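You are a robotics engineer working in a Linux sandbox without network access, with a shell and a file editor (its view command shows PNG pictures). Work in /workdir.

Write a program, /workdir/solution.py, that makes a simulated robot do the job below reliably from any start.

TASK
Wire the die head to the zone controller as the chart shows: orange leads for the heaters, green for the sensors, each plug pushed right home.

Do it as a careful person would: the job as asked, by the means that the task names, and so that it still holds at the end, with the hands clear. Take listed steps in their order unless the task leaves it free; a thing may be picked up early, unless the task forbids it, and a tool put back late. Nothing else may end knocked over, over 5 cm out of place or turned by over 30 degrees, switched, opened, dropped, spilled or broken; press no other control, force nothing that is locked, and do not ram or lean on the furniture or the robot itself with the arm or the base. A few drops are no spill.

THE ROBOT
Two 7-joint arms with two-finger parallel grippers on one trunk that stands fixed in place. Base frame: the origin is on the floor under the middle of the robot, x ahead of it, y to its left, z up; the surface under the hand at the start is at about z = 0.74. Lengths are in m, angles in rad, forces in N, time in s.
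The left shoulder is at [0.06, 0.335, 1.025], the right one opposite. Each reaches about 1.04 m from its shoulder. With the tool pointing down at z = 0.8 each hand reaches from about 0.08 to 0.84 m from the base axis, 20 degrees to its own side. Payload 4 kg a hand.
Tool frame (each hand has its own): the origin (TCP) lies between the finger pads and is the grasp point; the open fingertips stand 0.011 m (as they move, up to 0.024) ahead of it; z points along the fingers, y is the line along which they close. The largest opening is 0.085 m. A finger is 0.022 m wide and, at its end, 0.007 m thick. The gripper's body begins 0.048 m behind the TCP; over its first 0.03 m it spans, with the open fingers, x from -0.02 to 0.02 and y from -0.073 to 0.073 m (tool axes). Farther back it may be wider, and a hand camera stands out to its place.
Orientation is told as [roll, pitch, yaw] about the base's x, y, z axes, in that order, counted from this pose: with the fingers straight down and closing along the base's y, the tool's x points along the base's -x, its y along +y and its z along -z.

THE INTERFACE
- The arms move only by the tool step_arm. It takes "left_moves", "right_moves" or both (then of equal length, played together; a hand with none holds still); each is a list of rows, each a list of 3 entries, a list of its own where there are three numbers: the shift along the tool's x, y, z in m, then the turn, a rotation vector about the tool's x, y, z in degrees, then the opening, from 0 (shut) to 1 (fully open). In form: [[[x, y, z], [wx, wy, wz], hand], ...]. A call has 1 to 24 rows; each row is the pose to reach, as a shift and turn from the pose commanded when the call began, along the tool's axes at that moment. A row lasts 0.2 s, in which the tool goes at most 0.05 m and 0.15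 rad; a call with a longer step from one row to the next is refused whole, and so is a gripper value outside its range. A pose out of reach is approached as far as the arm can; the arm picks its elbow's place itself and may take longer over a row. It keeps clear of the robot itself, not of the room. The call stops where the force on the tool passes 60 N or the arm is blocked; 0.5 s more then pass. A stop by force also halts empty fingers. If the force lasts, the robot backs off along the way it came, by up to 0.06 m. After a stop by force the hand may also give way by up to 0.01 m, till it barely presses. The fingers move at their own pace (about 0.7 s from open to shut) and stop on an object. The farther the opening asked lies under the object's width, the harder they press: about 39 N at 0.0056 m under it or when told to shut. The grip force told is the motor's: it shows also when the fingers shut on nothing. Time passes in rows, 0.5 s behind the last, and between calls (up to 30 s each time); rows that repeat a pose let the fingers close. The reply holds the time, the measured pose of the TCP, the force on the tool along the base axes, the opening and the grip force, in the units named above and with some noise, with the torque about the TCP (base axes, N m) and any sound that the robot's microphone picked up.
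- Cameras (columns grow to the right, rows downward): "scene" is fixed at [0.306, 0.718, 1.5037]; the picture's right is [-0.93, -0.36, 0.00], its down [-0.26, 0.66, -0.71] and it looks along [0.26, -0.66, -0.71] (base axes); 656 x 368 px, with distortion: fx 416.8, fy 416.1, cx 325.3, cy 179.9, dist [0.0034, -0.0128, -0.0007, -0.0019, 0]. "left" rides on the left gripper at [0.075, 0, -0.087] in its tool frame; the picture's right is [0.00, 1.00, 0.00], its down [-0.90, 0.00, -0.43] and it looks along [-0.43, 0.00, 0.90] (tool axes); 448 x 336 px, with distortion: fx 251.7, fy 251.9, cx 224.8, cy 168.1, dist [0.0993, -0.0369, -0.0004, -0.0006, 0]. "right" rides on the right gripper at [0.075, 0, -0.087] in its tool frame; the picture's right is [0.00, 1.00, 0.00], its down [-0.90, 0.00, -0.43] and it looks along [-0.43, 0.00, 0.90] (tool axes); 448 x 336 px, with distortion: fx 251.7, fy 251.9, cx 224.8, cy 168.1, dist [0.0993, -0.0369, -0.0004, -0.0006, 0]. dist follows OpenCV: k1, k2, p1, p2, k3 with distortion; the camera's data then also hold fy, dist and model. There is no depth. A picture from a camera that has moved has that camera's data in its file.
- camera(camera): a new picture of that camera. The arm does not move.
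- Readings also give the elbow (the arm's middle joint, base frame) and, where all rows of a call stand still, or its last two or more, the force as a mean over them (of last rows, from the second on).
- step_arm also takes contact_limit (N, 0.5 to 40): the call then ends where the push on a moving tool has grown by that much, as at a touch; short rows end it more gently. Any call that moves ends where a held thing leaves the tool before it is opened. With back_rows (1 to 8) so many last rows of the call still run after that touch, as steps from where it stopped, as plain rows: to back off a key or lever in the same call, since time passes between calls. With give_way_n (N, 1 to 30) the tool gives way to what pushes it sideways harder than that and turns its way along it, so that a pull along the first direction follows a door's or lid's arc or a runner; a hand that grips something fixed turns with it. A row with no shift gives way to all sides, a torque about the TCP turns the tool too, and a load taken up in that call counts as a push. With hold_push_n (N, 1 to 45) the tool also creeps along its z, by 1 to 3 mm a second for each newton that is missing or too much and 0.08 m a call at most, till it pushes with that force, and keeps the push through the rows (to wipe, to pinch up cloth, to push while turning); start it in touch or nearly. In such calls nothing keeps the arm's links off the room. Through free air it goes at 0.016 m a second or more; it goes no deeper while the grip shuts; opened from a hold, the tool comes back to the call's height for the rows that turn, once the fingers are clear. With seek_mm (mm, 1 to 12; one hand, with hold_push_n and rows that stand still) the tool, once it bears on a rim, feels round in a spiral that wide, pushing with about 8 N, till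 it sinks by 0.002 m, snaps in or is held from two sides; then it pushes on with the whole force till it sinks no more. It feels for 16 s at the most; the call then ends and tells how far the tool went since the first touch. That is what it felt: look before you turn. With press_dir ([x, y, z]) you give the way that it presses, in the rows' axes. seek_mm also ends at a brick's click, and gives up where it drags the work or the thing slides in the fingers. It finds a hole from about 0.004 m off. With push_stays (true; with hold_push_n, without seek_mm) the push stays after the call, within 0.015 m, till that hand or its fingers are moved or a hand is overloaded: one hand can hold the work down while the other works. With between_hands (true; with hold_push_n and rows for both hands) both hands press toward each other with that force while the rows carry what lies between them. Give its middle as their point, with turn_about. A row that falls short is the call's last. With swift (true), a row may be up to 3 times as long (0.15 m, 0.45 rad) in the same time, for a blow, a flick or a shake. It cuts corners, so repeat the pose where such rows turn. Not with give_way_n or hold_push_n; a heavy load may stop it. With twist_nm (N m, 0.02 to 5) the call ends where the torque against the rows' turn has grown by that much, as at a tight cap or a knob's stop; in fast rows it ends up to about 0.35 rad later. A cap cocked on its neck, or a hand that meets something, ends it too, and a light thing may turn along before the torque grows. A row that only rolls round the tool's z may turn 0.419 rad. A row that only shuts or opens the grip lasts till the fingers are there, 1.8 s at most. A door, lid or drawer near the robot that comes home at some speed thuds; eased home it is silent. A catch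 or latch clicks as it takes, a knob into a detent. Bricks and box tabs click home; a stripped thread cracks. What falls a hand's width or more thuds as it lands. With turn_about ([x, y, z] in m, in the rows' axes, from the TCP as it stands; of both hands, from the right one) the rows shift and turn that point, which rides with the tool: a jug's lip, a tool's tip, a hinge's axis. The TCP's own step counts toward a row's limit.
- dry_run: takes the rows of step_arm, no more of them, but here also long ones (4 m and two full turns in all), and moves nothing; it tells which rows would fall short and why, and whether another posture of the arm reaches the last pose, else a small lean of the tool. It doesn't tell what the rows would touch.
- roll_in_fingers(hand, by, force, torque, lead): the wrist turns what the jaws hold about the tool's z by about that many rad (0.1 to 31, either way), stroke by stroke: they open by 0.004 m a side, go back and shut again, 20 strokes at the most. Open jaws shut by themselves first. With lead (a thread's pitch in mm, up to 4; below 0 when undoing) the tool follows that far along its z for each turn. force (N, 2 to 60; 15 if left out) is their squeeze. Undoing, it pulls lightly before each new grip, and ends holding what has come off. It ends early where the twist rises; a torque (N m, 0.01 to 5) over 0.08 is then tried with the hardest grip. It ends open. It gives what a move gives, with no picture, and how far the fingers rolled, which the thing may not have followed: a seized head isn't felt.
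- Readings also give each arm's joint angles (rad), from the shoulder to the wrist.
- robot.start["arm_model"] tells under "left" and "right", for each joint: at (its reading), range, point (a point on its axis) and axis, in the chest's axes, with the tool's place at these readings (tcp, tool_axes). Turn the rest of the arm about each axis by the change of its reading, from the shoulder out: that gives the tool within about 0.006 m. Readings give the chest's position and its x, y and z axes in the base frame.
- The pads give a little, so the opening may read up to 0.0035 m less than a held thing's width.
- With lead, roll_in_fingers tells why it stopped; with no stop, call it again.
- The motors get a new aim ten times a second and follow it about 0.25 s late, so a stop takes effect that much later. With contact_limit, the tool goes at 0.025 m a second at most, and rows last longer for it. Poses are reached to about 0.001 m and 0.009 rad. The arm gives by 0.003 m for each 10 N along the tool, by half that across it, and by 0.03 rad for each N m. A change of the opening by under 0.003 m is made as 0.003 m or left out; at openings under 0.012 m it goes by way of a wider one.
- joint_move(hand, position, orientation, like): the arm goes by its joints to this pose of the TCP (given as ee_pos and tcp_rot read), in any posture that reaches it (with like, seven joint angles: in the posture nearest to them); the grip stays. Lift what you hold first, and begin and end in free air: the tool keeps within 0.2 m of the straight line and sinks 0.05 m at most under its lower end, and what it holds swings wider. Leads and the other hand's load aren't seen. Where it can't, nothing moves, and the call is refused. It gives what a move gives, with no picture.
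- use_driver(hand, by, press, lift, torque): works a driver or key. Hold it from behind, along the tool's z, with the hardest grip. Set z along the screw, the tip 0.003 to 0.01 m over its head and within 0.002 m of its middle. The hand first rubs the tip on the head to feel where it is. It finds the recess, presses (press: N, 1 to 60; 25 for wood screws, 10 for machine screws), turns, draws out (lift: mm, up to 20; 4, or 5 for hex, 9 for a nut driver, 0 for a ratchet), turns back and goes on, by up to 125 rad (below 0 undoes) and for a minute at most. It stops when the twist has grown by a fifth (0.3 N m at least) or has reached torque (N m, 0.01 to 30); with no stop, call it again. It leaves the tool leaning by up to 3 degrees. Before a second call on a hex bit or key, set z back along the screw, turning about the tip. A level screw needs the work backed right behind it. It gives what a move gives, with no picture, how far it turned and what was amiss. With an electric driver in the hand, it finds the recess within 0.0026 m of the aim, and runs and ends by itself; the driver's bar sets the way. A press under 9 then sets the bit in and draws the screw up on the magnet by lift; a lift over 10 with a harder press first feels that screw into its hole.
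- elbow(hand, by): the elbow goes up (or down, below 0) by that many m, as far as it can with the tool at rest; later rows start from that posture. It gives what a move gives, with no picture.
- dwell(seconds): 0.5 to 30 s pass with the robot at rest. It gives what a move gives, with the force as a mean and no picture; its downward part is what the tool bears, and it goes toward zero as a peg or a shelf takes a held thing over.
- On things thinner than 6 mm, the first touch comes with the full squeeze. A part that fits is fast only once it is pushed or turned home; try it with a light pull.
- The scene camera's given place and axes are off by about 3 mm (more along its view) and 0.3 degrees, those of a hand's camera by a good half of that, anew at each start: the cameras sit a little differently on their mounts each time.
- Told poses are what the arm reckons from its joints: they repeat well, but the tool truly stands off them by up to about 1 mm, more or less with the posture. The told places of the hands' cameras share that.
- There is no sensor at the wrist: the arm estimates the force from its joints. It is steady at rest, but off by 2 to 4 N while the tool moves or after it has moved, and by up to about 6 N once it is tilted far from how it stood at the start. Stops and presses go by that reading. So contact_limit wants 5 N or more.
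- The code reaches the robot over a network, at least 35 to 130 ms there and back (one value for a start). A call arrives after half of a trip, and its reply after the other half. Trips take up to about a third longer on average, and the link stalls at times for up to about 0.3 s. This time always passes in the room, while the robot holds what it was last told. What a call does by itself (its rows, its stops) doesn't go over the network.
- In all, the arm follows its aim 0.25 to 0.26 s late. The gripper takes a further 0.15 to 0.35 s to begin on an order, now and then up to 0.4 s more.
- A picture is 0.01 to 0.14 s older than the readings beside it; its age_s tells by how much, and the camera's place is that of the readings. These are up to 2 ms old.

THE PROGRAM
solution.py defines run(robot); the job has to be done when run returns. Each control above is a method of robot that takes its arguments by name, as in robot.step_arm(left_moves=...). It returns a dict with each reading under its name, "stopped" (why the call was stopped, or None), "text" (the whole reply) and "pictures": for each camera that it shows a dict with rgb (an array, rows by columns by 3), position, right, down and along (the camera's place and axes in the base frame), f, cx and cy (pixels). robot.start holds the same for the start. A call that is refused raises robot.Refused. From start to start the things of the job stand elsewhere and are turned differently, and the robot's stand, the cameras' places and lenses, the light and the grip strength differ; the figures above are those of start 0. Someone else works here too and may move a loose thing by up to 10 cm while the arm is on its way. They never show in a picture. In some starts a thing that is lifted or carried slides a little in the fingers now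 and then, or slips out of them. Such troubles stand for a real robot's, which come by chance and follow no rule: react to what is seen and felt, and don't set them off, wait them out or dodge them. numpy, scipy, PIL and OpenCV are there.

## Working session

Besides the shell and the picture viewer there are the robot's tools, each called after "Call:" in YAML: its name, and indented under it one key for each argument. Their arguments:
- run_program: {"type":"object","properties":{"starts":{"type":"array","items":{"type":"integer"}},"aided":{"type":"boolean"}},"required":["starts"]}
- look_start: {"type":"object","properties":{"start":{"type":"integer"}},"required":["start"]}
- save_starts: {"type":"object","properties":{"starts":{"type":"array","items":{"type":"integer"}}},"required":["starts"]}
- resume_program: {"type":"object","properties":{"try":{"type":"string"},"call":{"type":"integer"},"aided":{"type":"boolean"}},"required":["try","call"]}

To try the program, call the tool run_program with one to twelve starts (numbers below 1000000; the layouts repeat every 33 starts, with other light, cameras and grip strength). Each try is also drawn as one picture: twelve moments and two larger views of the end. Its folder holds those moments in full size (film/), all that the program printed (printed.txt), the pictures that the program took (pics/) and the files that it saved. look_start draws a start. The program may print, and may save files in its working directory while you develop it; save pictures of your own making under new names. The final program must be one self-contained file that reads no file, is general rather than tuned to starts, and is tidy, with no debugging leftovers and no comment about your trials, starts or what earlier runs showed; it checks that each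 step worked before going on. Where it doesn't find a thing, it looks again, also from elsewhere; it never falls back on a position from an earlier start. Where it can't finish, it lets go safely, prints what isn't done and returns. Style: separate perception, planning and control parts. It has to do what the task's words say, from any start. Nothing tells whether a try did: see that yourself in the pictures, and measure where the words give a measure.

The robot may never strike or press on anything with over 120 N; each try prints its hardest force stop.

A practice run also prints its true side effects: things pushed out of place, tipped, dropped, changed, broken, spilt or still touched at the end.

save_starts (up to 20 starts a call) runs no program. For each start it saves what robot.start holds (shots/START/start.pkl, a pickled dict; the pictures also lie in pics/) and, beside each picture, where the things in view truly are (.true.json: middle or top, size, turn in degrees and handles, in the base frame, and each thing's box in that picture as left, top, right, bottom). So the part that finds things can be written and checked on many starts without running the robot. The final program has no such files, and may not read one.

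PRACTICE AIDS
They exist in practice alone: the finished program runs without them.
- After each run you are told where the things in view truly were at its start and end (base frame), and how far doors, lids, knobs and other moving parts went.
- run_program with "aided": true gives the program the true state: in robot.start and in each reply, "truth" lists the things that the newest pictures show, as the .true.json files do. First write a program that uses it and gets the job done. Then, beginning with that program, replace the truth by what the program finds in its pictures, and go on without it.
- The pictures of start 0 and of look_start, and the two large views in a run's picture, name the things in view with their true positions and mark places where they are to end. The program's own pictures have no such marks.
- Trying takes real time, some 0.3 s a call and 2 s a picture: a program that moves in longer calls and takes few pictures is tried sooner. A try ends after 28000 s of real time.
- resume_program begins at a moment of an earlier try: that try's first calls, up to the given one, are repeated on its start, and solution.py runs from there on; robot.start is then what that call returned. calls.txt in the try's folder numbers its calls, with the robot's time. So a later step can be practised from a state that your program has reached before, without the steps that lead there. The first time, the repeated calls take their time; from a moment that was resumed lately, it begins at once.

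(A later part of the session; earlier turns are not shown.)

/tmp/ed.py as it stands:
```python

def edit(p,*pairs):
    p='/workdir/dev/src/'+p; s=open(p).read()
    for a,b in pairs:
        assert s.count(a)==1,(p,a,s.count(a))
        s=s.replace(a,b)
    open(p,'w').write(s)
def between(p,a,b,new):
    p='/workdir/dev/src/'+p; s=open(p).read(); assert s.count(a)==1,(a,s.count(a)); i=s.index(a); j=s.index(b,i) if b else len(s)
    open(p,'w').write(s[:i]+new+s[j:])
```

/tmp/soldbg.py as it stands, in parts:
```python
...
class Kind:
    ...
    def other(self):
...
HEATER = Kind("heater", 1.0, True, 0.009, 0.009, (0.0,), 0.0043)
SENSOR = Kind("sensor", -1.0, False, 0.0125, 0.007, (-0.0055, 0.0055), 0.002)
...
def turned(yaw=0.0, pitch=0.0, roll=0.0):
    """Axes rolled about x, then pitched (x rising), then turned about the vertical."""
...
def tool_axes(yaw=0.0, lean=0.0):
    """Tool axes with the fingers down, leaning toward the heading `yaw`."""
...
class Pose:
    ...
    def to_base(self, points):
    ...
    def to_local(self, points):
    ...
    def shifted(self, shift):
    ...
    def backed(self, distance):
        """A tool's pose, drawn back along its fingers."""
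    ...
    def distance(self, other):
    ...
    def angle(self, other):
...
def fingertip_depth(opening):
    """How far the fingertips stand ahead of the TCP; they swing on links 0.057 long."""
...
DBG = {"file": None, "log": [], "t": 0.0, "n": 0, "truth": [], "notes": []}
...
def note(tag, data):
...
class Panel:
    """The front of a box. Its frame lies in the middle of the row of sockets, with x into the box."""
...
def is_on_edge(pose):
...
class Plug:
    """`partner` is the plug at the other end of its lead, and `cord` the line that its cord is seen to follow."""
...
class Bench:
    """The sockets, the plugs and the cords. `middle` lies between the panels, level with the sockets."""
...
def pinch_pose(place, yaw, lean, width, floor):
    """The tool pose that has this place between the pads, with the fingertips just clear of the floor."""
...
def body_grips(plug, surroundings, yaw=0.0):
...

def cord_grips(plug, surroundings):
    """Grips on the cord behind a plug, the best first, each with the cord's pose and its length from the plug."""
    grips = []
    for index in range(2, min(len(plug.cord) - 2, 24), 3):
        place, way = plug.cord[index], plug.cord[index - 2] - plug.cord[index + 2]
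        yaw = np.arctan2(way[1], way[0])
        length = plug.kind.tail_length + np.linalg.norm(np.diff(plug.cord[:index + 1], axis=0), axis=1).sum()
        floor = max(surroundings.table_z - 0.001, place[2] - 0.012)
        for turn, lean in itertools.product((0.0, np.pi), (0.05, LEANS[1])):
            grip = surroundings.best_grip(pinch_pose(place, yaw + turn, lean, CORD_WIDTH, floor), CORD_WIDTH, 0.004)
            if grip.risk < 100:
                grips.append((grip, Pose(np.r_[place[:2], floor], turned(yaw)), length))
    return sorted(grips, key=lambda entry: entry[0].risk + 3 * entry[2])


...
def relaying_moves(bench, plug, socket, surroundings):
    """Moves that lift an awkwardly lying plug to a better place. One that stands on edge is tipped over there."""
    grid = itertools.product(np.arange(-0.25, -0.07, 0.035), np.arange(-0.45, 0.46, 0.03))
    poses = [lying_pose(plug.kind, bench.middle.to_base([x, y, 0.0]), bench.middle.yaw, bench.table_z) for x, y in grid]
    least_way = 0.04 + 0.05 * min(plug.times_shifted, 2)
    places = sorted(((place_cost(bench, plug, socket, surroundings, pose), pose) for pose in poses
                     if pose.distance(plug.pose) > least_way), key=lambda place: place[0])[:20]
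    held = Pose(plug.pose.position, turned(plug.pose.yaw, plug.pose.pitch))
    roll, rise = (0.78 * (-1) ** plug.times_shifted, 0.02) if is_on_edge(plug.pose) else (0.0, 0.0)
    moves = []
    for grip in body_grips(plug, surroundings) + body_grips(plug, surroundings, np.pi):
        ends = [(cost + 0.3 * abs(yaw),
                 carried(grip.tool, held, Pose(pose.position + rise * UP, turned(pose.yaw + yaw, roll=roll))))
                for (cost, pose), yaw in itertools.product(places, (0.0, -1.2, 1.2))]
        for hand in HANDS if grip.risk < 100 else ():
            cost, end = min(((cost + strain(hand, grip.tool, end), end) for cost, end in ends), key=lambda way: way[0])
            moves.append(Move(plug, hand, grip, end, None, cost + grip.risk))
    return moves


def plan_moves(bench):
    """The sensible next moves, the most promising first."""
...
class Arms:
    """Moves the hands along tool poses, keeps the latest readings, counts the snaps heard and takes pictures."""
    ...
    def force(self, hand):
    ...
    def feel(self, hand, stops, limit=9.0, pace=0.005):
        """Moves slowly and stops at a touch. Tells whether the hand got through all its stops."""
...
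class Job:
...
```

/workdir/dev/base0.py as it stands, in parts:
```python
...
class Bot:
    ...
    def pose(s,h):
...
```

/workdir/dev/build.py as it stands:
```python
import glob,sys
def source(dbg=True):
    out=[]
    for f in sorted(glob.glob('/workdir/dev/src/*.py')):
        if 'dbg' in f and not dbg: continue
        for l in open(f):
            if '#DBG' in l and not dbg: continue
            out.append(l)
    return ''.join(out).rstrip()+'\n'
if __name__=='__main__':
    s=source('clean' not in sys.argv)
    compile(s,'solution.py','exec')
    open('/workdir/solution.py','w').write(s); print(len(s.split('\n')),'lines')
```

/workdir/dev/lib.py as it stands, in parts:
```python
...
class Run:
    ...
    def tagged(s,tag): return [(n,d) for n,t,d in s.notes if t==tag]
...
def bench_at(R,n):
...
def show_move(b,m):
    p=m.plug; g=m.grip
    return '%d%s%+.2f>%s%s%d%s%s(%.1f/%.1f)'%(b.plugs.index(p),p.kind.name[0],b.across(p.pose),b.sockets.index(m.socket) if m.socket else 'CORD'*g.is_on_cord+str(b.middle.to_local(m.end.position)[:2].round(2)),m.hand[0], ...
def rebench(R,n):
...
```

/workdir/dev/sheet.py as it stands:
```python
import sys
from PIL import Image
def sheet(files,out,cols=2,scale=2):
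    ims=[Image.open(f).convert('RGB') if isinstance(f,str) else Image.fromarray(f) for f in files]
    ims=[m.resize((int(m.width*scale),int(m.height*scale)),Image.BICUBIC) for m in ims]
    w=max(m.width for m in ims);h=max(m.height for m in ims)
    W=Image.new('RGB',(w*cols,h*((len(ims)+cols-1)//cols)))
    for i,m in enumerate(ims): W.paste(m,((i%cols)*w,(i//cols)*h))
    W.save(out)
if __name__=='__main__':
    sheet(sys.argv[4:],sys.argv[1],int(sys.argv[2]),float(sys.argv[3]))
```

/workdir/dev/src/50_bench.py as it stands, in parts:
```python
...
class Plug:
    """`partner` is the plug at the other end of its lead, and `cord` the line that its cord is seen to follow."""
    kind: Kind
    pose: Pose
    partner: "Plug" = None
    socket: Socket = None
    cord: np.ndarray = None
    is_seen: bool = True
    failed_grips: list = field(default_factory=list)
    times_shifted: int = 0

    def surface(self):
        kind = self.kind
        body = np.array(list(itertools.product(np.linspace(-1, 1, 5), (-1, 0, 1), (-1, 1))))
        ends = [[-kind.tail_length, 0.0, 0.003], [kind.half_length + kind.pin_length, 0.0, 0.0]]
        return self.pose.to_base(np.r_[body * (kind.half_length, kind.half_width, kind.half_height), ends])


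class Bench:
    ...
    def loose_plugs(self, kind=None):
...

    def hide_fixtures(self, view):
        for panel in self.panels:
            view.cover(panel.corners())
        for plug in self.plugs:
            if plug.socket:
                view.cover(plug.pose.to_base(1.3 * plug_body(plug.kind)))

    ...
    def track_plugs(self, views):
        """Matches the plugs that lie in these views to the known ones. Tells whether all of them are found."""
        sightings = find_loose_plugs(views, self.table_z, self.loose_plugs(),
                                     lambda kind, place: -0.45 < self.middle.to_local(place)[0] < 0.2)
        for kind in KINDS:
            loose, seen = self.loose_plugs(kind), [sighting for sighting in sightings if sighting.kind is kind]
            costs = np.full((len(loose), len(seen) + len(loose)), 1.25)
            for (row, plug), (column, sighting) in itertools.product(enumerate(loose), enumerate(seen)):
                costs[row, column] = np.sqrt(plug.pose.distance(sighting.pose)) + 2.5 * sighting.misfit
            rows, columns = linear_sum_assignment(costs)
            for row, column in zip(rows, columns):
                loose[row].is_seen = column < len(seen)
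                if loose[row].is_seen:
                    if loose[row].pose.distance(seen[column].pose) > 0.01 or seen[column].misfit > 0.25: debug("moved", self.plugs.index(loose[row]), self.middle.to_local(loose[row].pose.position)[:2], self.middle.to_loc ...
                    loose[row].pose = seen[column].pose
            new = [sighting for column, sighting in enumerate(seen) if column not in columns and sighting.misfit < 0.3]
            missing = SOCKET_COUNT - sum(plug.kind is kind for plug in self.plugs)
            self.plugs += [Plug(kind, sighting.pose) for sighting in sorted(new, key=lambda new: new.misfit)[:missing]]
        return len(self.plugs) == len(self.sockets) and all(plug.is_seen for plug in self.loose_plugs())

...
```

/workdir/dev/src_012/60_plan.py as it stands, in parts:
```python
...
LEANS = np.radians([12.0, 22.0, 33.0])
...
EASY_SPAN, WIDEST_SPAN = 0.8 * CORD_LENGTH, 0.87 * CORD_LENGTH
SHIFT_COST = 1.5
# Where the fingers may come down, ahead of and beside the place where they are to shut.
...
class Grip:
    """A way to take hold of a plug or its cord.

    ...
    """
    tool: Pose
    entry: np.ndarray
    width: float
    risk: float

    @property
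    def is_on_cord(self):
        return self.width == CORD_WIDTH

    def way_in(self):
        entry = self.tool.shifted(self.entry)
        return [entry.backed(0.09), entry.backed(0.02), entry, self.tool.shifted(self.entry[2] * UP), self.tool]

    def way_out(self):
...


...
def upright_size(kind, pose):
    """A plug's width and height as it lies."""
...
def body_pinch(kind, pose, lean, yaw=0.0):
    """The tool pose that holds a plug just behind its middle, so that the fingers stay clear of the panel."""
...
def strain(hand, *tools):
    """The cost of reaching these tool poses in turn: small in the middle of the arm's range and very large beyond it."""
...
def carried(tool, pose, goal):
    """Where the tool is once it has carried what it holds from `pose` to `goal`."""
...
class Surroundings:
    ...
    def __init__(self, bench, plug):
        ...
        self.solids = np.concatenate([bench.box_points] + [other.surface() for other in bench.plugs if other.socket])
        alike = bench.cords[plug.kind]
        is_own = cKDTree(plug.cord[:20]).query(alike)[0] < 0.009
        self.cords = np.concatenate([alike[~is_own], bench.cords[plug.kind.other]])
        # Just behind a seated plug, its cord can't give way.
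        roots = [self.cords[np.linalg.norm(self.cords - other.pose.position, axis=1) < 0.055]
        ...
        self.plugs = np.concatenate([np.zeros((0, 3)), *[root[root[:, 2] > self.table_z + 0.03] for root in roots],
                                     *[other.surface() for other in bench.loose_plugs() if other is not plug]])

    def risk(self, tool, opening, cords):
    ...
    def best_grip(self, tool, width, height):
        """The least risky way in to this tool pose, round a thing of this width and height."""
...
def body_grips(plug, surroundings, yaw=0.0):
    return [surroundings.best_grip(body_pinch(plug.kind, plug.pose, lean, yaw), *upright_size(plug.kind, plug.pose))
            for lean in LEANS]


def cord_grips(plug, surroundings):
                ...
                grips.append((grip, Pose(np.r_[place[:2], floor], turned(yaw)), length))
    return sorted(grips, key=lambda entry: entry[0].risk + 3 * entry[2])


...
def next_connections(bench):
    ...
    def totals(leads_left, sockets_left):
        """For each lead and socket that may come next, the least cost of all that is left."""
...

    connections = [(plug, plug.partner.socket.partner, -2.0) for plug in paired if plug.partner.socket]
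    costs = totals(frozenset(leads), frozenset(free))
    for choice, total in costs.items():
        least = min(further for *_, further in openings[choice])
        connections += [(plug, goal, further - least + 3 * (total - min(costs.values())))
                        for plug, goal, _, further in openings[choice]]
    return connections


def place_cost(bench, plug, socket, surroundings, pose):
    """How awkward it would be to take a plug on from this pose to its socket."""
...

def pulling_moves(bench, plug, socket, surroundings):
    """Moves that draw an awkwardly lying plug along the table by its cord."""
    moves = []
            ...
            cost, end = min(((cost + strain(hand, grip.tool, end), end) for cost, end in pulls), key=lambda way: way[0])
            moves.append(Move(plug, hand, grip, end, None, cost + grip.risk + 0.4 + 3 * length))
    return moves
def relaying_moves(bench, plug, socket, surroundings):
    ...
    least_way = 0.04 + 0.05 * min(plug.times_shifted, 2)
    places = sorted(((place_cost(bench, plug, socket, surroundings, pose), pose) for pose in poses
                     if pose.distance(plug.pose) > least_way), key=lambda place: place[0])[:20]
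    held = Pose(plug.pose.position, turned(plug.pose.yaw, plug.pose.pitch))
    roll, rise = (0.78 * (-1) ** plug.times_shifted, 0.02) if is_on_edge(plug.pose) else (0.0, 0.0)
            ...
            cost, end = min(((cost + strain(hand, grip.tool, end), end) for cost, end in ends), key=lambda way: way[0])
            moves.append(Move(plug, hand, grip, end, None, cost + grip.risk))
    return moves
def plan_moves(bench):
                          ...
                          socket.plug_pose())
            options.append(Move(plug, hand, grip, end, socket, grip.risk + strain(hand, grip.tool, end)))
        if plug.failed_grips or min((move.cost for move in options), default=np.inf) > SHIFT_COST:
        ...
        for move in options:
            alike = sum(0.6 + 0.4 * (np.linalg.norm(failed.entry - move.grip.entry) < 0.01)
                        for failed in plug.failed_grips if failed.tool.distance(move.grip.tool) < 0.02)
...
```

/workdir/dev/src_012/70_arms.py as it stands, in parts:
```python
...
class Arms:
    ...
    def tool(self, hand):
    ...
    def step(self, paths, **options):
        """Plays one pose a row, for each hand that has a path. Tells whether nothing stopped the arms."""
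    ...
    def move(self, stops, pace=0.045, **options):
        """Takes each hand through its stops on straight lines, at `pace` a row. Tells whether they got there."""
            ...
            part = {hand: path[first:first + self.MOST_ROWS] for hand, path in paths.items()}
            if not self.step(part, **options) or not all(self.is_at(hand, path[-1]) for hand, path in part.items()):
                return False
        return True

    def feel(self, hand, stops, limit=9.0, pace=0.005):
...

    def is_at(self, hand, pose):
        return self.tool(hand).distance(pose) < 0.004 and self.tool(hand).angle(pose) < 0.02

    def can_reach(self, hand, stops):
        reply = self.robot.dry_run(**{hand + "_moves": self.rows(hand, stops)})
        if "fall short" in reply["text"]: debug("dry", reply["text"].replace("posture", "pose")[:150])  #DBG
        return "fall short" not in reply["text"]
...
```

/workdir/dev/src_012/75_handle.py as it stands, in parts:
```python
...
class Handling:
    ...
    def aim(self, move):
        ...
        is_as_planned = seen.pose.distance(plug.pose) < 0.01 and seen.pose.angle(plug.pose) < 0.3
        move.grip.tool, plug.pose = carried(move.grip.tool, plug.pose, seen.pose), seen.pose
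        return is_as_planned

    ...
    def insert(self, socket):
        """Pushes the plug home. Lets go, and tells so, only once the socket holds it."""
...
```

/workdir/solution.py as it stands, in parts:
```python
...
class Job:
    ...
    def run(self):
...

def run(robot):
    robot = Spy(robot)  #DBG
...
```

View /workdir/v/a.png

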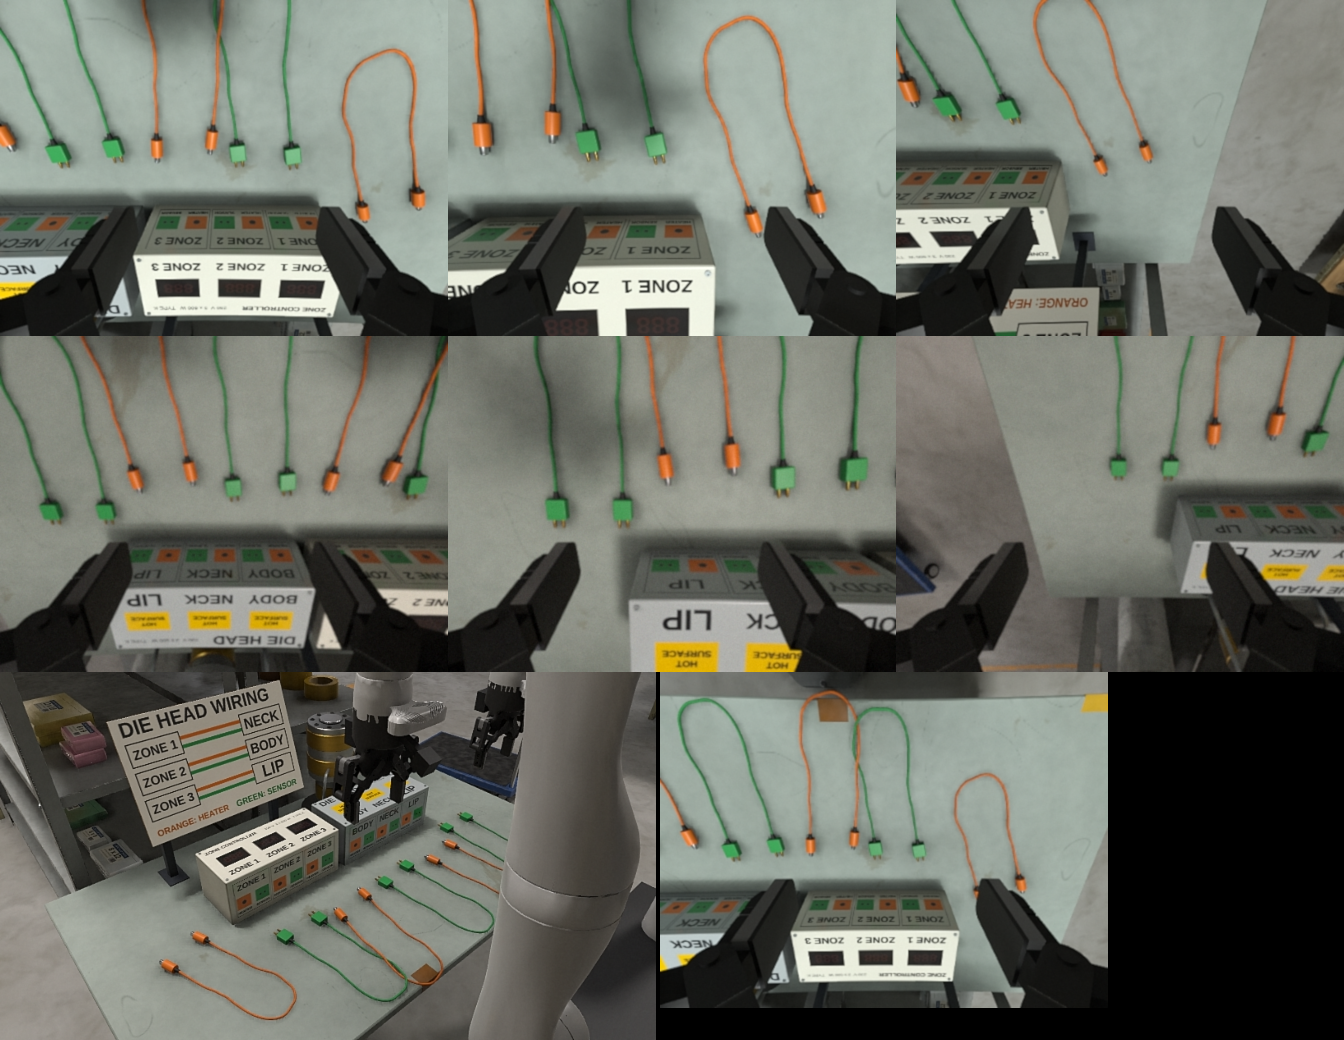

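```bash
cd /workdir; cat > /tmp/p2.py <<'E'
import sys; sys.path.insert(0,'/tmp')
from ed import *
edit('70_arms.py',('''            if not self.step(part, **options) or not all(self.is_at(hand, path[-1]) for hand, path in part.items()):
                return False
        return True
''','''            if not self.step(part, **options) or not all(self.settles_at(hand, part[hand][-1]) for hand in part):
                return False
        return True
'''),('''    def is_at(self, hand, pose):
        return self.tool(hand).distance(pose) < 0.004 and self.tool(hand).angle(pose) < 0.02
''','''    def is_at(self, hand, pose):
        return self.tool(hand).distance(pose) < 0.004 and self.tool(hand).angle(pose) < 0.02

    def settles_at(self, hand, pose):
        return self.is_at(hand, pose) or self.step({hand: [self.tool(hand)]}) and self.is_at(hand, pose)
'''))
edit('60_plan.py',('''        alike = bench.cords[plug.kind]
        is_own = cKDTree(plug.cord[:20]).query(alike)[0] < 0.009
        self.cords = np.concatenate([alike[~is_own], bench.cords[plug.kind.other]])
''','''        self.is_pinned = bench.is_pinned(plug)
        others = [other for other in bench.loose_plugs() if other is not plug]
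        alike, unlike = [np.concatenate([bench.cords[kind], *[other.cord for other in others if other.kind is kind]])
                         for kind in (plug.kind, plug.kind.other)]
        self.cords = np.concatenate([alike[cKDTree(plug.cord[:20]).query(alike)[0] > 0.009], unlike])
'''),('''                                     *[other.surface() for other in bench.loose_plugs() if other is not plug]])
''','''                                     *[other.surface() for other in others]])
'''),('''    return [surroundings.best_grip(body_pinch(plug.kind, plug.pose, lean, yaw), *upright_size(plug.kind, plug.pose))
            for lean in LEANS]
''','''    grips = [surroundings.best_grip(body_pinch(plug.kind, plug.pose, lean, yaw), *upright_size(plug.kind, plug.pose))
             for lean in LEANS]
    return [replace(grip, risk=grip.risk + surroundings.is_pinned) for grip in grips]
'''),('''    connections = [(plug, plug.partner.socket.partner, -2.0) for plug in paired if plug.partner.socket]
    costs = totals(frozenset(leads), frozenset(free))
    for choice, total in costs.items():
        least = min(further for *_, further in openings[choice])
        connections += [(plug, goal, further - least + 3 * (total - min(costs.values())))
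                        for plug, goal, _, further in openings[choice]]
    return connections
''','''    begun = [plug for plug in paired if plug.partner.socket]
    connections = [(plug, plug.partner.socket.partner, -3.5) for plug in begun]
    costs = totals(frozenset(leads), frozenset(free))
    for (lead, socket), total in costs.items():
        cost = 3 * (total - min(costs.values())) - min(further for *_, further in openings[lead, socket])
        cost += 1.5 * sum(covers[plug, socket] for plug in begun) + 2 * any(map(bench.is_pinned, lead))
        connections += [(plug, goal, cost + further) for plug, goal, _, further in openings[lead, socket]]
    return connections
'''),
('cost + grip.risk + 0.4 + 3 * length','cost + grip.cost + 0.4 + 3 * length'),
('None, cost + grip.risk))','None, cost + grip.cost))'),
('socket, grip.risk + strain(hand, grip.tool, end)))','socket, grip.cost + strain(hand, grip.tool, end)))'),
('''    @property
    def is_on_cord(self):
''','''    @property
    def cost(self):
        return 2 * self.risk

    @property
    def is_on_cord(self):
'''),
('key=lambda entry: entry[0].risk + 3 * entry[2])','key=lambda entry: entry[0].cost + 3 * entry[2])'),
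('SHIFT_COST = 1.5','SHIFT_COST = 1.8'),
('sum(0.6 + 0.4 * (np.linalg.norm','sum(0.8 + 0.5 * (np.linalg.norm'),
)
edit('50_bench.py',('''    def hide_fixtures(self, view):
''','''    def is_pinned(self, plug):
        """Tells whether the loose cord of another lead lies on this plug, so that it would be carried along."""
        cords = [other.cord for other in self.loose_plugs() if other not in (plug, plug.partner)]
        x, y, z = Pose(plug.pose.position, turned(plug.pose.yaw)).to_local(np.concatenate([np.zeros((0, 3)), *cords])).T
        return bool(np.any((np.abs(x) < plug.kind.tail_length) & (np.abs(y) < plug.kind.half_width)
                           & (z > 0.002) & (z < plug.kind.half_height + 0.008)))

    def hide_fixtures(self, view):
'''),('''    is_seen: bool = True
''','''    is_seen: bool = True
    close_pose: Pose = None
'''),('''    def surface(self):
        kind = self.kind
''','''    def follow(self, pose):
        """Takes the pose seen from afar, but trusts an earlier close look as to which end has the pins."""
        close = self.close_pose
        is_reversed = close and close.distance(pose) < 0.008 and close.axes[:, 0] @ pose.axes[:, 0] < -0.7
        self.pose = Pose(pose.position, pose.axes @ turned(np.pi)) if is_reversed else pose

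    def surface(self):
        kind = self.kind
'''),('''                    loose[row].pose = seen[column].pose
''','''                    loose[row].follow(seen[column].pose)
'''),('''and `cord` the line that its cord is seen to follow."""''','''and `cord` the line that its cord is seen to follow."""'''))
edit('75_handle.py',('''        move.grip.tool, plug.pose = carried(move.grip.tool, plug.pose, seen.pose), seen.pose
''','''        move.grip.tool = carried(move.grip.tool, plug.pose, seen.pose)
        plug.pose = plug.close_pose = seen.pose
'''))
E
python3 /tmp/p2.py; python3 /tmp/cm.py 012_start19 31:-0.16,0.03:0.15 012_start7 30:-0.18,0.12:0.15  75:-0.18,0.12:0.15 97:-0.2,0.08:0.15 012_start3 227:-0.1,-0.1:0.2 494:-0.1,-0.1:0.2 520:-0.1,-0.1:0.2 573:-0.1,-0.1:0.2
```

```text
012_start19 31 10s+0.18>7r12(0.0/0.5) 10s+0.18>7r22(0.0/0.6) 10s+0.18>7l12(0.0/0.6)
/012_start7 30 2h+0.12>4r12(0.0/0.6) 3h+0.03>10r12(0.0/0.6) 2h+0.12>4r22(0.0/0.6)
/012_start7 75 2h+0.12>CORD[-0.27  0.07]r22(1.0/1.4) 2h+0.12>CORD[-0.2   0.02]l22(1.0/2.0) 2h+0.12>CORD[-0.21  0.04]l3e-15,0(1.6/2.0)
/012_start7 97 2h+0.07>CORD[-0.3   0.04]r3e0,-25(1.6/1.9) 2h+0.07>CORD[-0.3   0.04]l3e0,-25(1.6/2.0) 2h+0.07>CORD[-0.3   0.04]r22e0,-25(1.6/2.2)
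/012_start3 227 10s-0.11>CORD[-0.32 -0.07]l22e-30,0(0.1/-0.8) 10s-0.11>CORD[-0.3  -0.03]l3e0,-45(0.3/-0.6) 10s-0.11>CORD[-0.26 -0.06]r3e-30,-25(0.3/-0.6)
/012_start3 494 10s-0.09>CORD[-0.3  -0.08]l22e0,-45(1.2/1.4) 10s-0.09>CORD[-0.27 -0.03]l3(1.0/2.0) 10s-0.09>CORD[-0.27 -0.03]r3(1.0/2.1)
/012_start3 520 10s-0.12>CORD[-0.29 -0.17]r3e-30,-25(0.3/-0.3) 10s-0.12>CORD[-0.29 -0.17]l3e-30,-25(0.3/-0.3) 10s-0.12>CORD[-0.3  -0.11]l22e0,-45(0.6/0.2)
/012_start3 573 10s-0.11>7r12(2.0/1.1) 10s-0.11>7l22(2.0/1.1) 10s-0.11>7l12(2.0/1.2)
```

View /workdir/v/a.png

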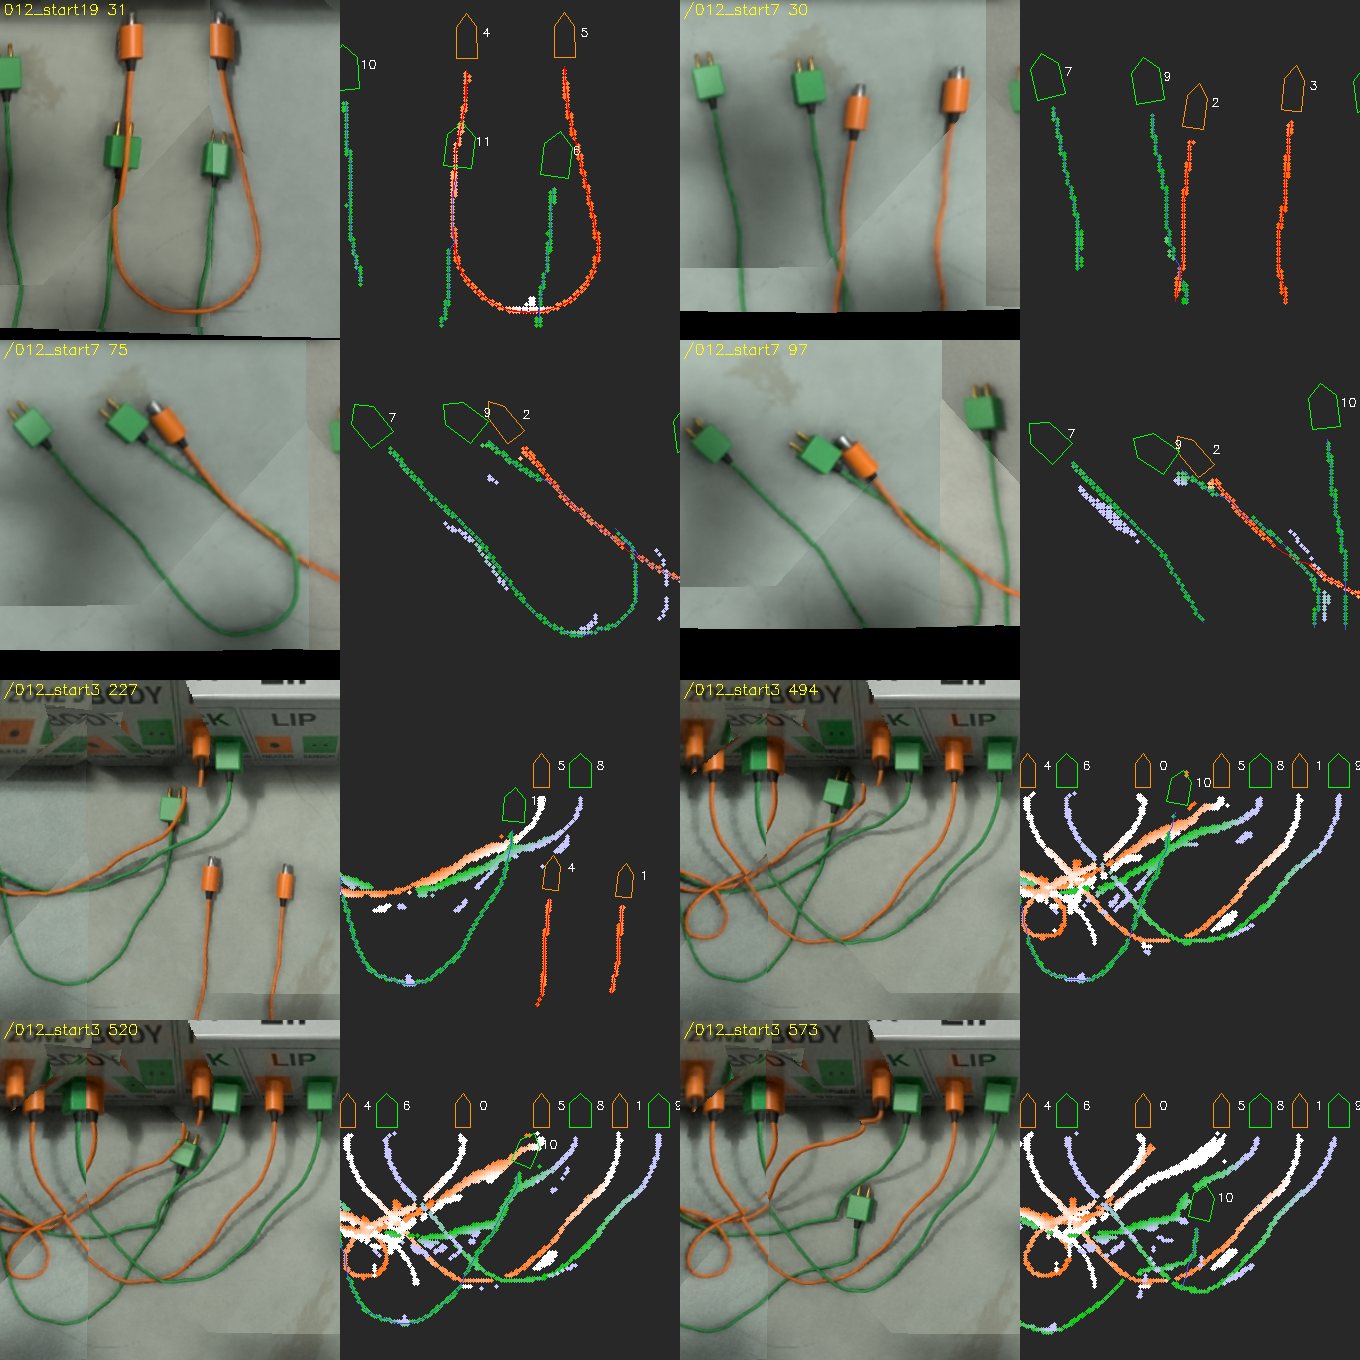

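```bash
cd /workdir; sed -n '72,78p' runs/012_start7/calls.txt | cut -c1-150; python3 - <<'E'
import sys; sys.path.insert(0,'/workdir/dev')
from lib import *
R=Run('012_start7'); b=bench_at(R,75)
for i in (2,9,7): p=b.plugs[i]; print(i,p.pose.position,np.degrees(p.pose.yaw))
print(b.table_z,R.tagged('survey')[2][0])
E
cat > /tmp/exp.py <<'E'
import sys,subprocess
subprocess.run('cd /workdir; python3 dev/build.py',shell=True)
s=open('/workdir/solution.py').read()
s=s[:s.index('def run(robot):')]+open(sys.argv[1]).read()
open('/workdir/solution.py','w').write(s)
E
```

```text
72 117.2 s camera
73 119.0 s step_arm
74 119.0 s camera
75 119.1 s camera
76 124.8 s dry_run
77 127.8 s step_arm
78 129.2 s step_arm
2 [0.5586 0.1727 0.7476] 37.80141517142851
9 [0.5603 0.2074 0.7456] 51.426576269263045
7 [0.5559 0.2906 0.7456] 38.70983476644729
0.738583000991994 75
```

```bash
cd /workdir; cat > /tmp/x1.py <<'E'
def run(robot):
    arms = Arms(robot); hand = "left"
    def truth():
        T = robot.camera(camera=hand)["truth"]
        print([(t["name"][-11:-5], np.round(t["centre"], 3).tolist(), round(t["yaw"] + 90), t.get("tilt")) for t in T if t["name"].endswith("plug") and 0.1 < t["centre"][1] < 0.34])
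    def drag(place, yaw, top, shift):
        arms.asked_opening[hand] = 0.011
        axes = tool_axes(np.radians(yaw), 0.0)
        tool = Pose(np.r_[place, top] - fingertip_depth(0.011) * axes[:, 2], axes)
        arms.move({hand: [tool.backed(0.15), tool.backed(0.09)]}); truth()
        arms.move({hand: [tool.backed(0.012)]}); idle = arms.force(hand)
        arms.feel(hand, [tool.backed(-0.005)], limit=5.0, pace=0.002)
        print("touch", (arms.tool(hand).position - tool.position).round(4), (arms.force(hand) - idle).round(1))
        arms.move({hand: [arms.tool(hand).shifted(turned(np.radians(yaw)) @ shift)]}, 0.008)
        print("dragged", (arms.tool(hand).position - tool.position).round(4), (arms.force(hand) - idle).round(1))
        arms.move({hand: [arms.tool(hand).backed(0.09)]}); truth()
    drag([0.5586, 0.1727], 38, 0.7386 + 0.018, (0.0, -0.04, 0.0))
    drag([0.5603, 0.2074], 51, 0.7386 + 0.014, (0.0, 0.03, 0.0))
E
python3 /tmp/exp.py /tmp/x1.py
```

```text
1887 lines
```

Call:
resume_program:
  try: "012_start7"
  call: 75
  aided: true

```text
start 7: the program ran to its end; ended at 137 s after 14 calls; force stops 0; side effects: none; picture: runs/013_start7/film.png
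truly, at the start (base frame, m): orange heater lead middle [0.518, 0.422, 0.743]; orange heater plug middle [0.642, 0.513, 0.749], turned -70.0 degrees; orange heater plug middle [0.671, 0.432, 0.749], turned -70.0 degrees; green sensor lead middle [0.416, 0.229, 0.743]; green sensor plug middle [0.564, 0.296, 0.747], turned -78.0 degrees; green sensor plug middle [0.56, 0.208, 0.747], turned -82.0 degrees; orange heater lead middle [0.397, 0.133, 0.743]; orange heater plug middle [0.536, 0.166, 0.749], turned -98.0 degrees; orange heater plug middle [0.551, 0.08, 0.749], turned -95.0 degrees; green sensor lead middle [0.411, -0.047, 0.743]; green sensor plug middle [0.552, 0.012, 0.747], turned -83.0 degrees; green sensor plug middle [0.562, -0.073, 0.747], turned -83.0 degrees; orange heater lead middle [0.395, -0.206, 0.743]; orange heater plug middle [0.533, -0.141, 0.749], turned -81.0 degrees; orange heater plug middle [0.547, -0.226, 0.749], turned -81.0 degrees; green sensor lead middle [0.458, -0.326, 0.743]
truly, at the end (base frame, m): orange heater lead middle [0.518, 0.422, 0.743]; orange heater plug middle [0.642, 0.513, 0.749], turned -70.0 degrees; orange heater plug middle [0.671, 0.432, 0.749], turned -70.0 degrees; green sensor lead middle [0.462, 0.147, 0.743]; green sensor plug middle [0.559, 0.293, 0.747], turned -50.0 degrees; green sensor plug middle [0.562, 0.212, 0.747], turned -25.0 degrees; orange heater lead middle [0.493, -0.035, 0.754]; orange heater plug middle [0.565, 0.168, 0.749], turned -50.0 degrees; orange heater plug middle [0.652, -0.179, 0.79], turned -90.0 degrees; green sensor lead middle [0.411, -0.048, 0.743]; green sensor plug middle [0.552, 0.012, 0.747], turned -83.0 degrees; green sensor plug middle [0.562, -0.073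, 0.747], turned -83.0 degrees; orange heater lead middle [0.395, -0.206, 0.743]; orange heater plug middle [0.533, -0.141, 0.749], turned -81.0 degrees; orange heater plug middle [0.547, -0.226, 0.749], turned -81.0 degrees; green sensor lead middle [0.458, -0.326, 0.743]
[('sensor', [0.559, 0.293, 0.747], 40, 90), ('sensor', [0.562, 0.211, 0.747], 49, 90), ('heater', [0.56, 0.174, 0.749], 37, 90)]
touch [-0.0003 -0.0002 -0.0026] [0.8 0.2 3.8]
dragged [ 0.0246 -0.0313 -0.0053] [-0.9 -1.   0.5]
[('sensor', [0.559, 0.293, 0.747], 40, 90), ('sensor', [0.564, 0.21, 0.747], 63, 90), ('heater', [0.565, 0.168, 0.749], 40, 89)]
[('sensor', [0.559, 0.293, 0.747], 40, 90), ('sensor', [0.564, 0.21, 0.747], 63, 90), ('heater', [0.565, 0.168, 0.749], 40, 89)]
touch [0.0006 0.0003 0.0006] [-0.1  0.4  1.2]
dragged [-0.0234  0.0196  0.0011] [-0.6  0.  -0.1]
[('sensor', [0.559, 0.293, 0.747], 40, 90), ('sensor', [0.562, 0.212, 0.747], 65, 90), ('heater', [0.565, 0.168, 0.749], 40, 89)]
```

```bash
cd /workdir; cat > /tmp/p3.py <<'E'
import sys; sys.path.insert(0,'/tmp')
from ed import *
edit('60_plan.py',('''def cord_grips(plug, surroundings):
''','''def pin_grips(plug, surroundings):
    """Grips on the pins, which may stand clear where another plug touches the body."""
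    kind, pose = plug.kind, plug.pose
    if is_on_edge(pose) or pose.pitch:
        return []
    place, width = pose.to_base([kind.half_length + kind.pin_length, 0.0, 0.0]), 2 * (kind.pins[-1] + kind.pin_radius)
    tools = [pinch_pose(place, pose.yaw + turn, lean, width, surroundings.table_z)
             for turn, lean in ((0.0, 0.0), (np.pi, 0.0), (np.pi, LEANS[0]))]
    grips = [surroundings.best_grip(tool, width, kind.half_height + kind.pin_radius) for tool in tools]
    return [replace(grip, risk=grip.risk + surroundings.is_pinned + 0.3) for grip in grips]


def cord_grips(plug, surroundings):
'''),('''    for grip in body_grips(plug, surroundings) + body_grips(plug, surroundings, np.pi):
''','''    for grip in body_grips(plug, surroundings) + body_grips(plug, surroundings, np.pi) + pin_grips(plug, surroundings):
'''),('''        connections += [(plug, goal, cost + further) for plug, goal, _, further in openings[lead, socket]]
''','''        for plug, goal, _, further in openings[lead, socket]:
            is_in_the_way = any(plug.pose.distance(other.pose) < 0.04 for other in begun)
            connections.append((plug, goal, further - 2.5 if is_in_the_way else further + cost))
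'''))
edit('60_plan.py',('''        cost = 3 * (total - min(costs.values())) - min(further for *_, further in openings[lead, socket])
        cost += 1.5 * sum(covers[plug, socket] for plug in begun) + 2 * any(map(bench.is_pinned, lead))
''','''        least = min(further for *_, further in openings[lead, socket])
        cost = (3 * (total - min(costs.values())) + 1.5 * sum(covers[plug, socket] for plug in begun)
                + 2 * any(map(bench.is_pinned, lead)))
'''),('further - 2.5 if is_in_the_way else further + cost))','further - least + (0.3 * cost - 3.0 if is_in_the_way else cost)))'))
E
python3 /tmp/p3.py
sed -i "s/'CORD'\*g.is_on_cord+str/'CORD'*g.is_on_cord+'PIN'*int(0.005<g.width<0.016 and not is_on_edge(p.pose))+str/" dev/lib.py
cat > /tmp/t4.py <<'E'
import sys; sys.path.insert(0,'/workdir/dev')
from lib import *
import soldbg; soldbg.DBG['file']='off'
for a in sys.argv[1:]:
    if '_' in a: R=Run(a); continue
    b,V=rebench(R,int(a)); t=time.time(); M=plan_moves(b); print(R.dir[-11:],a,'%.1fs'%(time.time()-t),' '.join(show_move(b,m) for m in M[:4]))
E
python3 /tmp/t4.py 012_start7 75 97 200 367 436
cat > /tmp/res.py <<'E'
# res.py RUN n moves : builds a solution.py that goes on from the survey at call n of that run
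import sys,subprocess,base64,pickle
sys.path.insert(0,'/workdir/dev')
subprocess.run('cd /workdir; python3 dev/build.py',shell=True)
from lib import *
R=Run(sys.argv[1]); n,d=min(R.tagged('survey'),key=lambda s:abs(s[0]-int(sys.argv[2])))
import soldbg
tol=lambda x:[tol(y) for y in x] if isinstance(x,(list,tuple)) else x
state=dict(mounts={h:m.tolist() for h,m in R.mounts.items()},panels=[(p.pose.position.tolist(),p.pose.axes.tolist()) for p in R.panels],plugs=[(k.name,p.position.tolist(),p.axes.tolist(),s,q) for k,p,s,c,seen,q in d[1]])
s=open('/workdir/solution.py').read()
s=s.replace('def run(robot):','''STATE = %r
def restore(self):
    self.arms.mount_errors = {h: np.array(m) for h, m in STATE["mounts"].items()}
    panels = [Panel(Pose(np.array(p), np.array(a))) for p, a in STATE["panels"]]
    b = self.bench = Bench(panels, [(0, 1), (1, 0), (2, 2)])
    note("calib", [self.arms.mount_errors, [p.pose for p in panels]])
    b.plugs = [Plug(HEATER if k == "heater" else SENSOR, Pose(np.array(p), np.array(a))) for k, p, a, s, q in STATE["plugs"]]
    for plug, (k, p, a, s, q) in zip(b.plugs, STATE["plugs"]):
        plug.partner = b.plugs[q] if q is not None else None
        if s is not None: plug.socket = b.sockets[s]; plug.socket.plug = plug
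Job.get_bearings = restore
Job.MOST_MOVES = %s


def run(robot):'''%(state,sys.argv[3]))
open('/workdir/solution.py','w').write(s); print('resume at',n)
E
```

```text
/012_start7 75 8.9s 9s+0.16>PIN[-0.05  0.06]l0(0.3/-0.8) 9s+0.16>PIN[-0.05  0.3 ]l0(0.3/-0.2) 9s+0.16>PIN[-0.07  0.08]l0R(0.3/0.3) 9s+0.16>PIN[-0.07  0.32]l0R(0.3/0.9)
/012_start7 97 10.9s 9s+0.11>PIN[-0.08  0.12]l0e0,-25(0.5/-0.7) 9s+0.11>PIN[-0.08  0.03]r0e0,-25(0.5/-0.5) 9s+0.11>PIN[-0.05  0.21]l0e0,-25(0.5/-0.1) 9s+0.11>PIN[-0.1   0.12]l12Re-30,0(0.4/-0.0)
/012_start7 200 4.7s 9s+0.11>PIN[-0.08  0.06]l0e35,0(0.5/-1.5) 9s+0.11>PIN[-0.08  0.03]r0e35,0(0.5/-1.3) 9s+0.11>PIN[-0.1   0.08]l0Re-30,0(0.4/-0.9) 9s+0.11>PIN[-0.1   0.09]l12Re-30,0(0.4/-0.8)
/012_start7 367 4.3s 9s-0.05>PIN[-0.19 -0.12]r0(1.3/0.2) 9s-0.05>PIN[-0.19 -0.12]l0(1.3/0.2) 2h-0.05>PIN[-0.19 -0.12]r0e0,-25(2.2/1.8) 2h-0.05>PIN[-0.19 -0.12]l0e0,-25(2.2/1.9)
/012_start7 436 2.2s 9s+0.04>[-0.21  0.03]l12R(2.0/2.2) 9s+0.04>[-0.21  0.03]r12R(2.0/2.2) 9s+0.04>[-0.21  0.03]r22R(2.0/2.3) 9s+0.04>[-0.21  0.03]l22R(2.0/2.4)
```

```bash
cd /workdir; cat > /tmp/p4.py <<'E'
import sys; sys.path.insert(0,'/tmp')
from ed import *
edit('60_plan.py',('''def pulling_moves(bench, plug, socket, surroundings):
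''','''def swept_plugs(bench, plug, pose):
    """About how many other loose plugs a plug's cord passes over while the plug is lifted to this pose."""
    fan = np.float32([plug.pose.position, pose.position, plug.cord[:20][-1]])[:, :2].copy()
    return sum(np.clip(1.0 + cv2.pointPolygonTest(fan, other.pose.position[:2], True) / 0.02, 0.0, 1.0)
               for other in bench.loose_plugs() if other is not plug)


def pulling_moves(bench, plug, socket, surroundings):
'''),('''    places = sorted(((place_cost(bench, plug, socket, surroundings, pose), pose) for pose in poses
                     if pose.distance(plug.pose) > least_way), key=lambda place: place[0])[:20]
''','''    places = sorted(((place_cost(bench, plug, socket, surroundings, pose) + swept_plugs(bench, plug, pose), pose)
                     for pose in poses if pose.distance(plug.pose) > least_way), key=lambda place: place[0])[:20]
'''))
E
python3 /tmp/p4.py; python3 /tmp/t4.py 012_start7 75 97 200; python3 /tmp/res.py 012_start7 97 6
```

```text
/012_start7 75 10.3s 9s+0.16>PIN[-0.19  0.21]l0(0.3/-0.8) 9s+0.16>PIN[-0.12  0.27]l0(0.3/0.1) 9s+0.16>PIN[-0.24  0.2 ]l0R(0.3/0.4) 9s+0.16>PIN[-0.19  0.21]l0(0.3/0.7)
/012_start7 97 10.2s 9s+0.11>PIN[-0.22  0.15]l0e0,-25(0.5/-0.5) 9s+0.11>PIN[-0.22  0.15]r0e0,-25(0.5/-0.3) 9s+0.11>PIN[-0.05  0.21]l0e0,-25(0.5/0.0) 9s+0.11>PIN[-0.24  0.17]l0Re-45,0(0.5/0.1)
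/012_start7 200 4.4s 9s+0.11>PIN[-0.22  0.24]l0e35,0(0.5/-0.9) 2h+0.07>CORD[-0.31 -0.16]l3(0.0/-0.6) 2h+0.07>CORD[-0.27 -0.17]l3R(0.0/-0.6) 2h+0.07>CORD[-0.31 -0.16]r3(0.0/-0.6)
1909 lines
resume at 97
```

Call:
resume_program:
  try: "012_start7"
  call: 97
  aided: true

```text
start 7: the program ran to its end; ended at 459 s after 216 calls; force stops 0; side effects: none; picture: runs/014_start7/film.png
truly, at the start (base frame, m): orange heater lead middle [0.518, 0.422, 0.743]; orange heater plug middle [0.642, 0.513, 0.749], turned -70.0 degrees; orange heater plug middle [0.671, 0.432, 0.749], turned -70.0 degrees; green sensor lead middle [0.416, 0.229, 0.743]; green sensor plug middle [0.564, 0.296, 0.747], turned -78.0 degrees; green sensor plug middle [0.56, 0.208, 0.747], turned -82.0 degrees; orange heater lead middle [0.397, 0.133, 0.743]; orange heater plug middle [0.536, 0.166, 0.749], turned -98.0 degrees; orange heater plug middle [0.551, 0.08, 0.749], turned -95.0 degrees; green sensor lead middle [0.411, -0.047, 0.743]; green sensor plug middle [0.552, 0.012, 0.747], turned -83.0 degrees; green sensor plug middle [0.562, -0.073, 0.747], turned -83.0 degrees; orange heater lead middle [0.395, -0.206, 0.743]; orange heater plug middle [0.533, -0.141, 0.749], turned -81.0 degrees; orange heater plug middle [0.547, -0.226, 0.749], turned -81.0 degrees; green sensor lead middle [0.458, -0.326, 0.743]
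truly, at the end (base frame, m): orange heater lead middle [0.518, 0.422, 0.743]; orange heater plug middle [0.642, 0.513, 0.749], turned -70.0 degrees; orange heater plug middle [0.671, 0.432, 0.749], turned -70.0 degrees; green sensor lead middle [0.532, 0.061, 0.771]; green sensor plug middle [0.653, 0.187, 0.79], turned -90.0 degrees; green sensor plug middle [0.652, -0.041, 0.79], turned -90.0 degrees; orange heater lead middle [0.538, -0.028, 0.76]; orange heater plug middle [0.652, 0.141, 0.79], turned -90.0 degrees; orange heater plug middle [0.652, -0.179, 0.79], turned -90.0 degrees; green sensor lead middle [0.559, 0.076, 0.763]; green sensor plug middle [0.653, 0.279, 0.79], turned -90.0 degrees; green sensor plug middle [0.652, -0.133, 0.79], turned -90.0 degrees; orange heater lead middle [0.395, -0.206, 0.743]; orange heater plug middle [0.533, -0.141, 0.749], turned -81.0 degrees; orange heater plug middle [0.547, -0.226, 0.749], turned -81.0 degrees; green sensor lead middle [0.458, -0.326, 0.743]
solution.py:1078: RuntimeWarning: invalid value encountered in arccos
  lean = np.arccos(-tool.axes[2, 2])
Stopped: too many tries have failed
fails 0 shifts 1 extra pushes 0
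Not done: heater socket 1 of the controller is empty; heater socket 2 of the controller is empty; sensor socket 3 of the controller is empty; heater socket 1 of the die head is empty; heater socket 2 of the die head is empty; sensor socket 3 of the die head is empty
```

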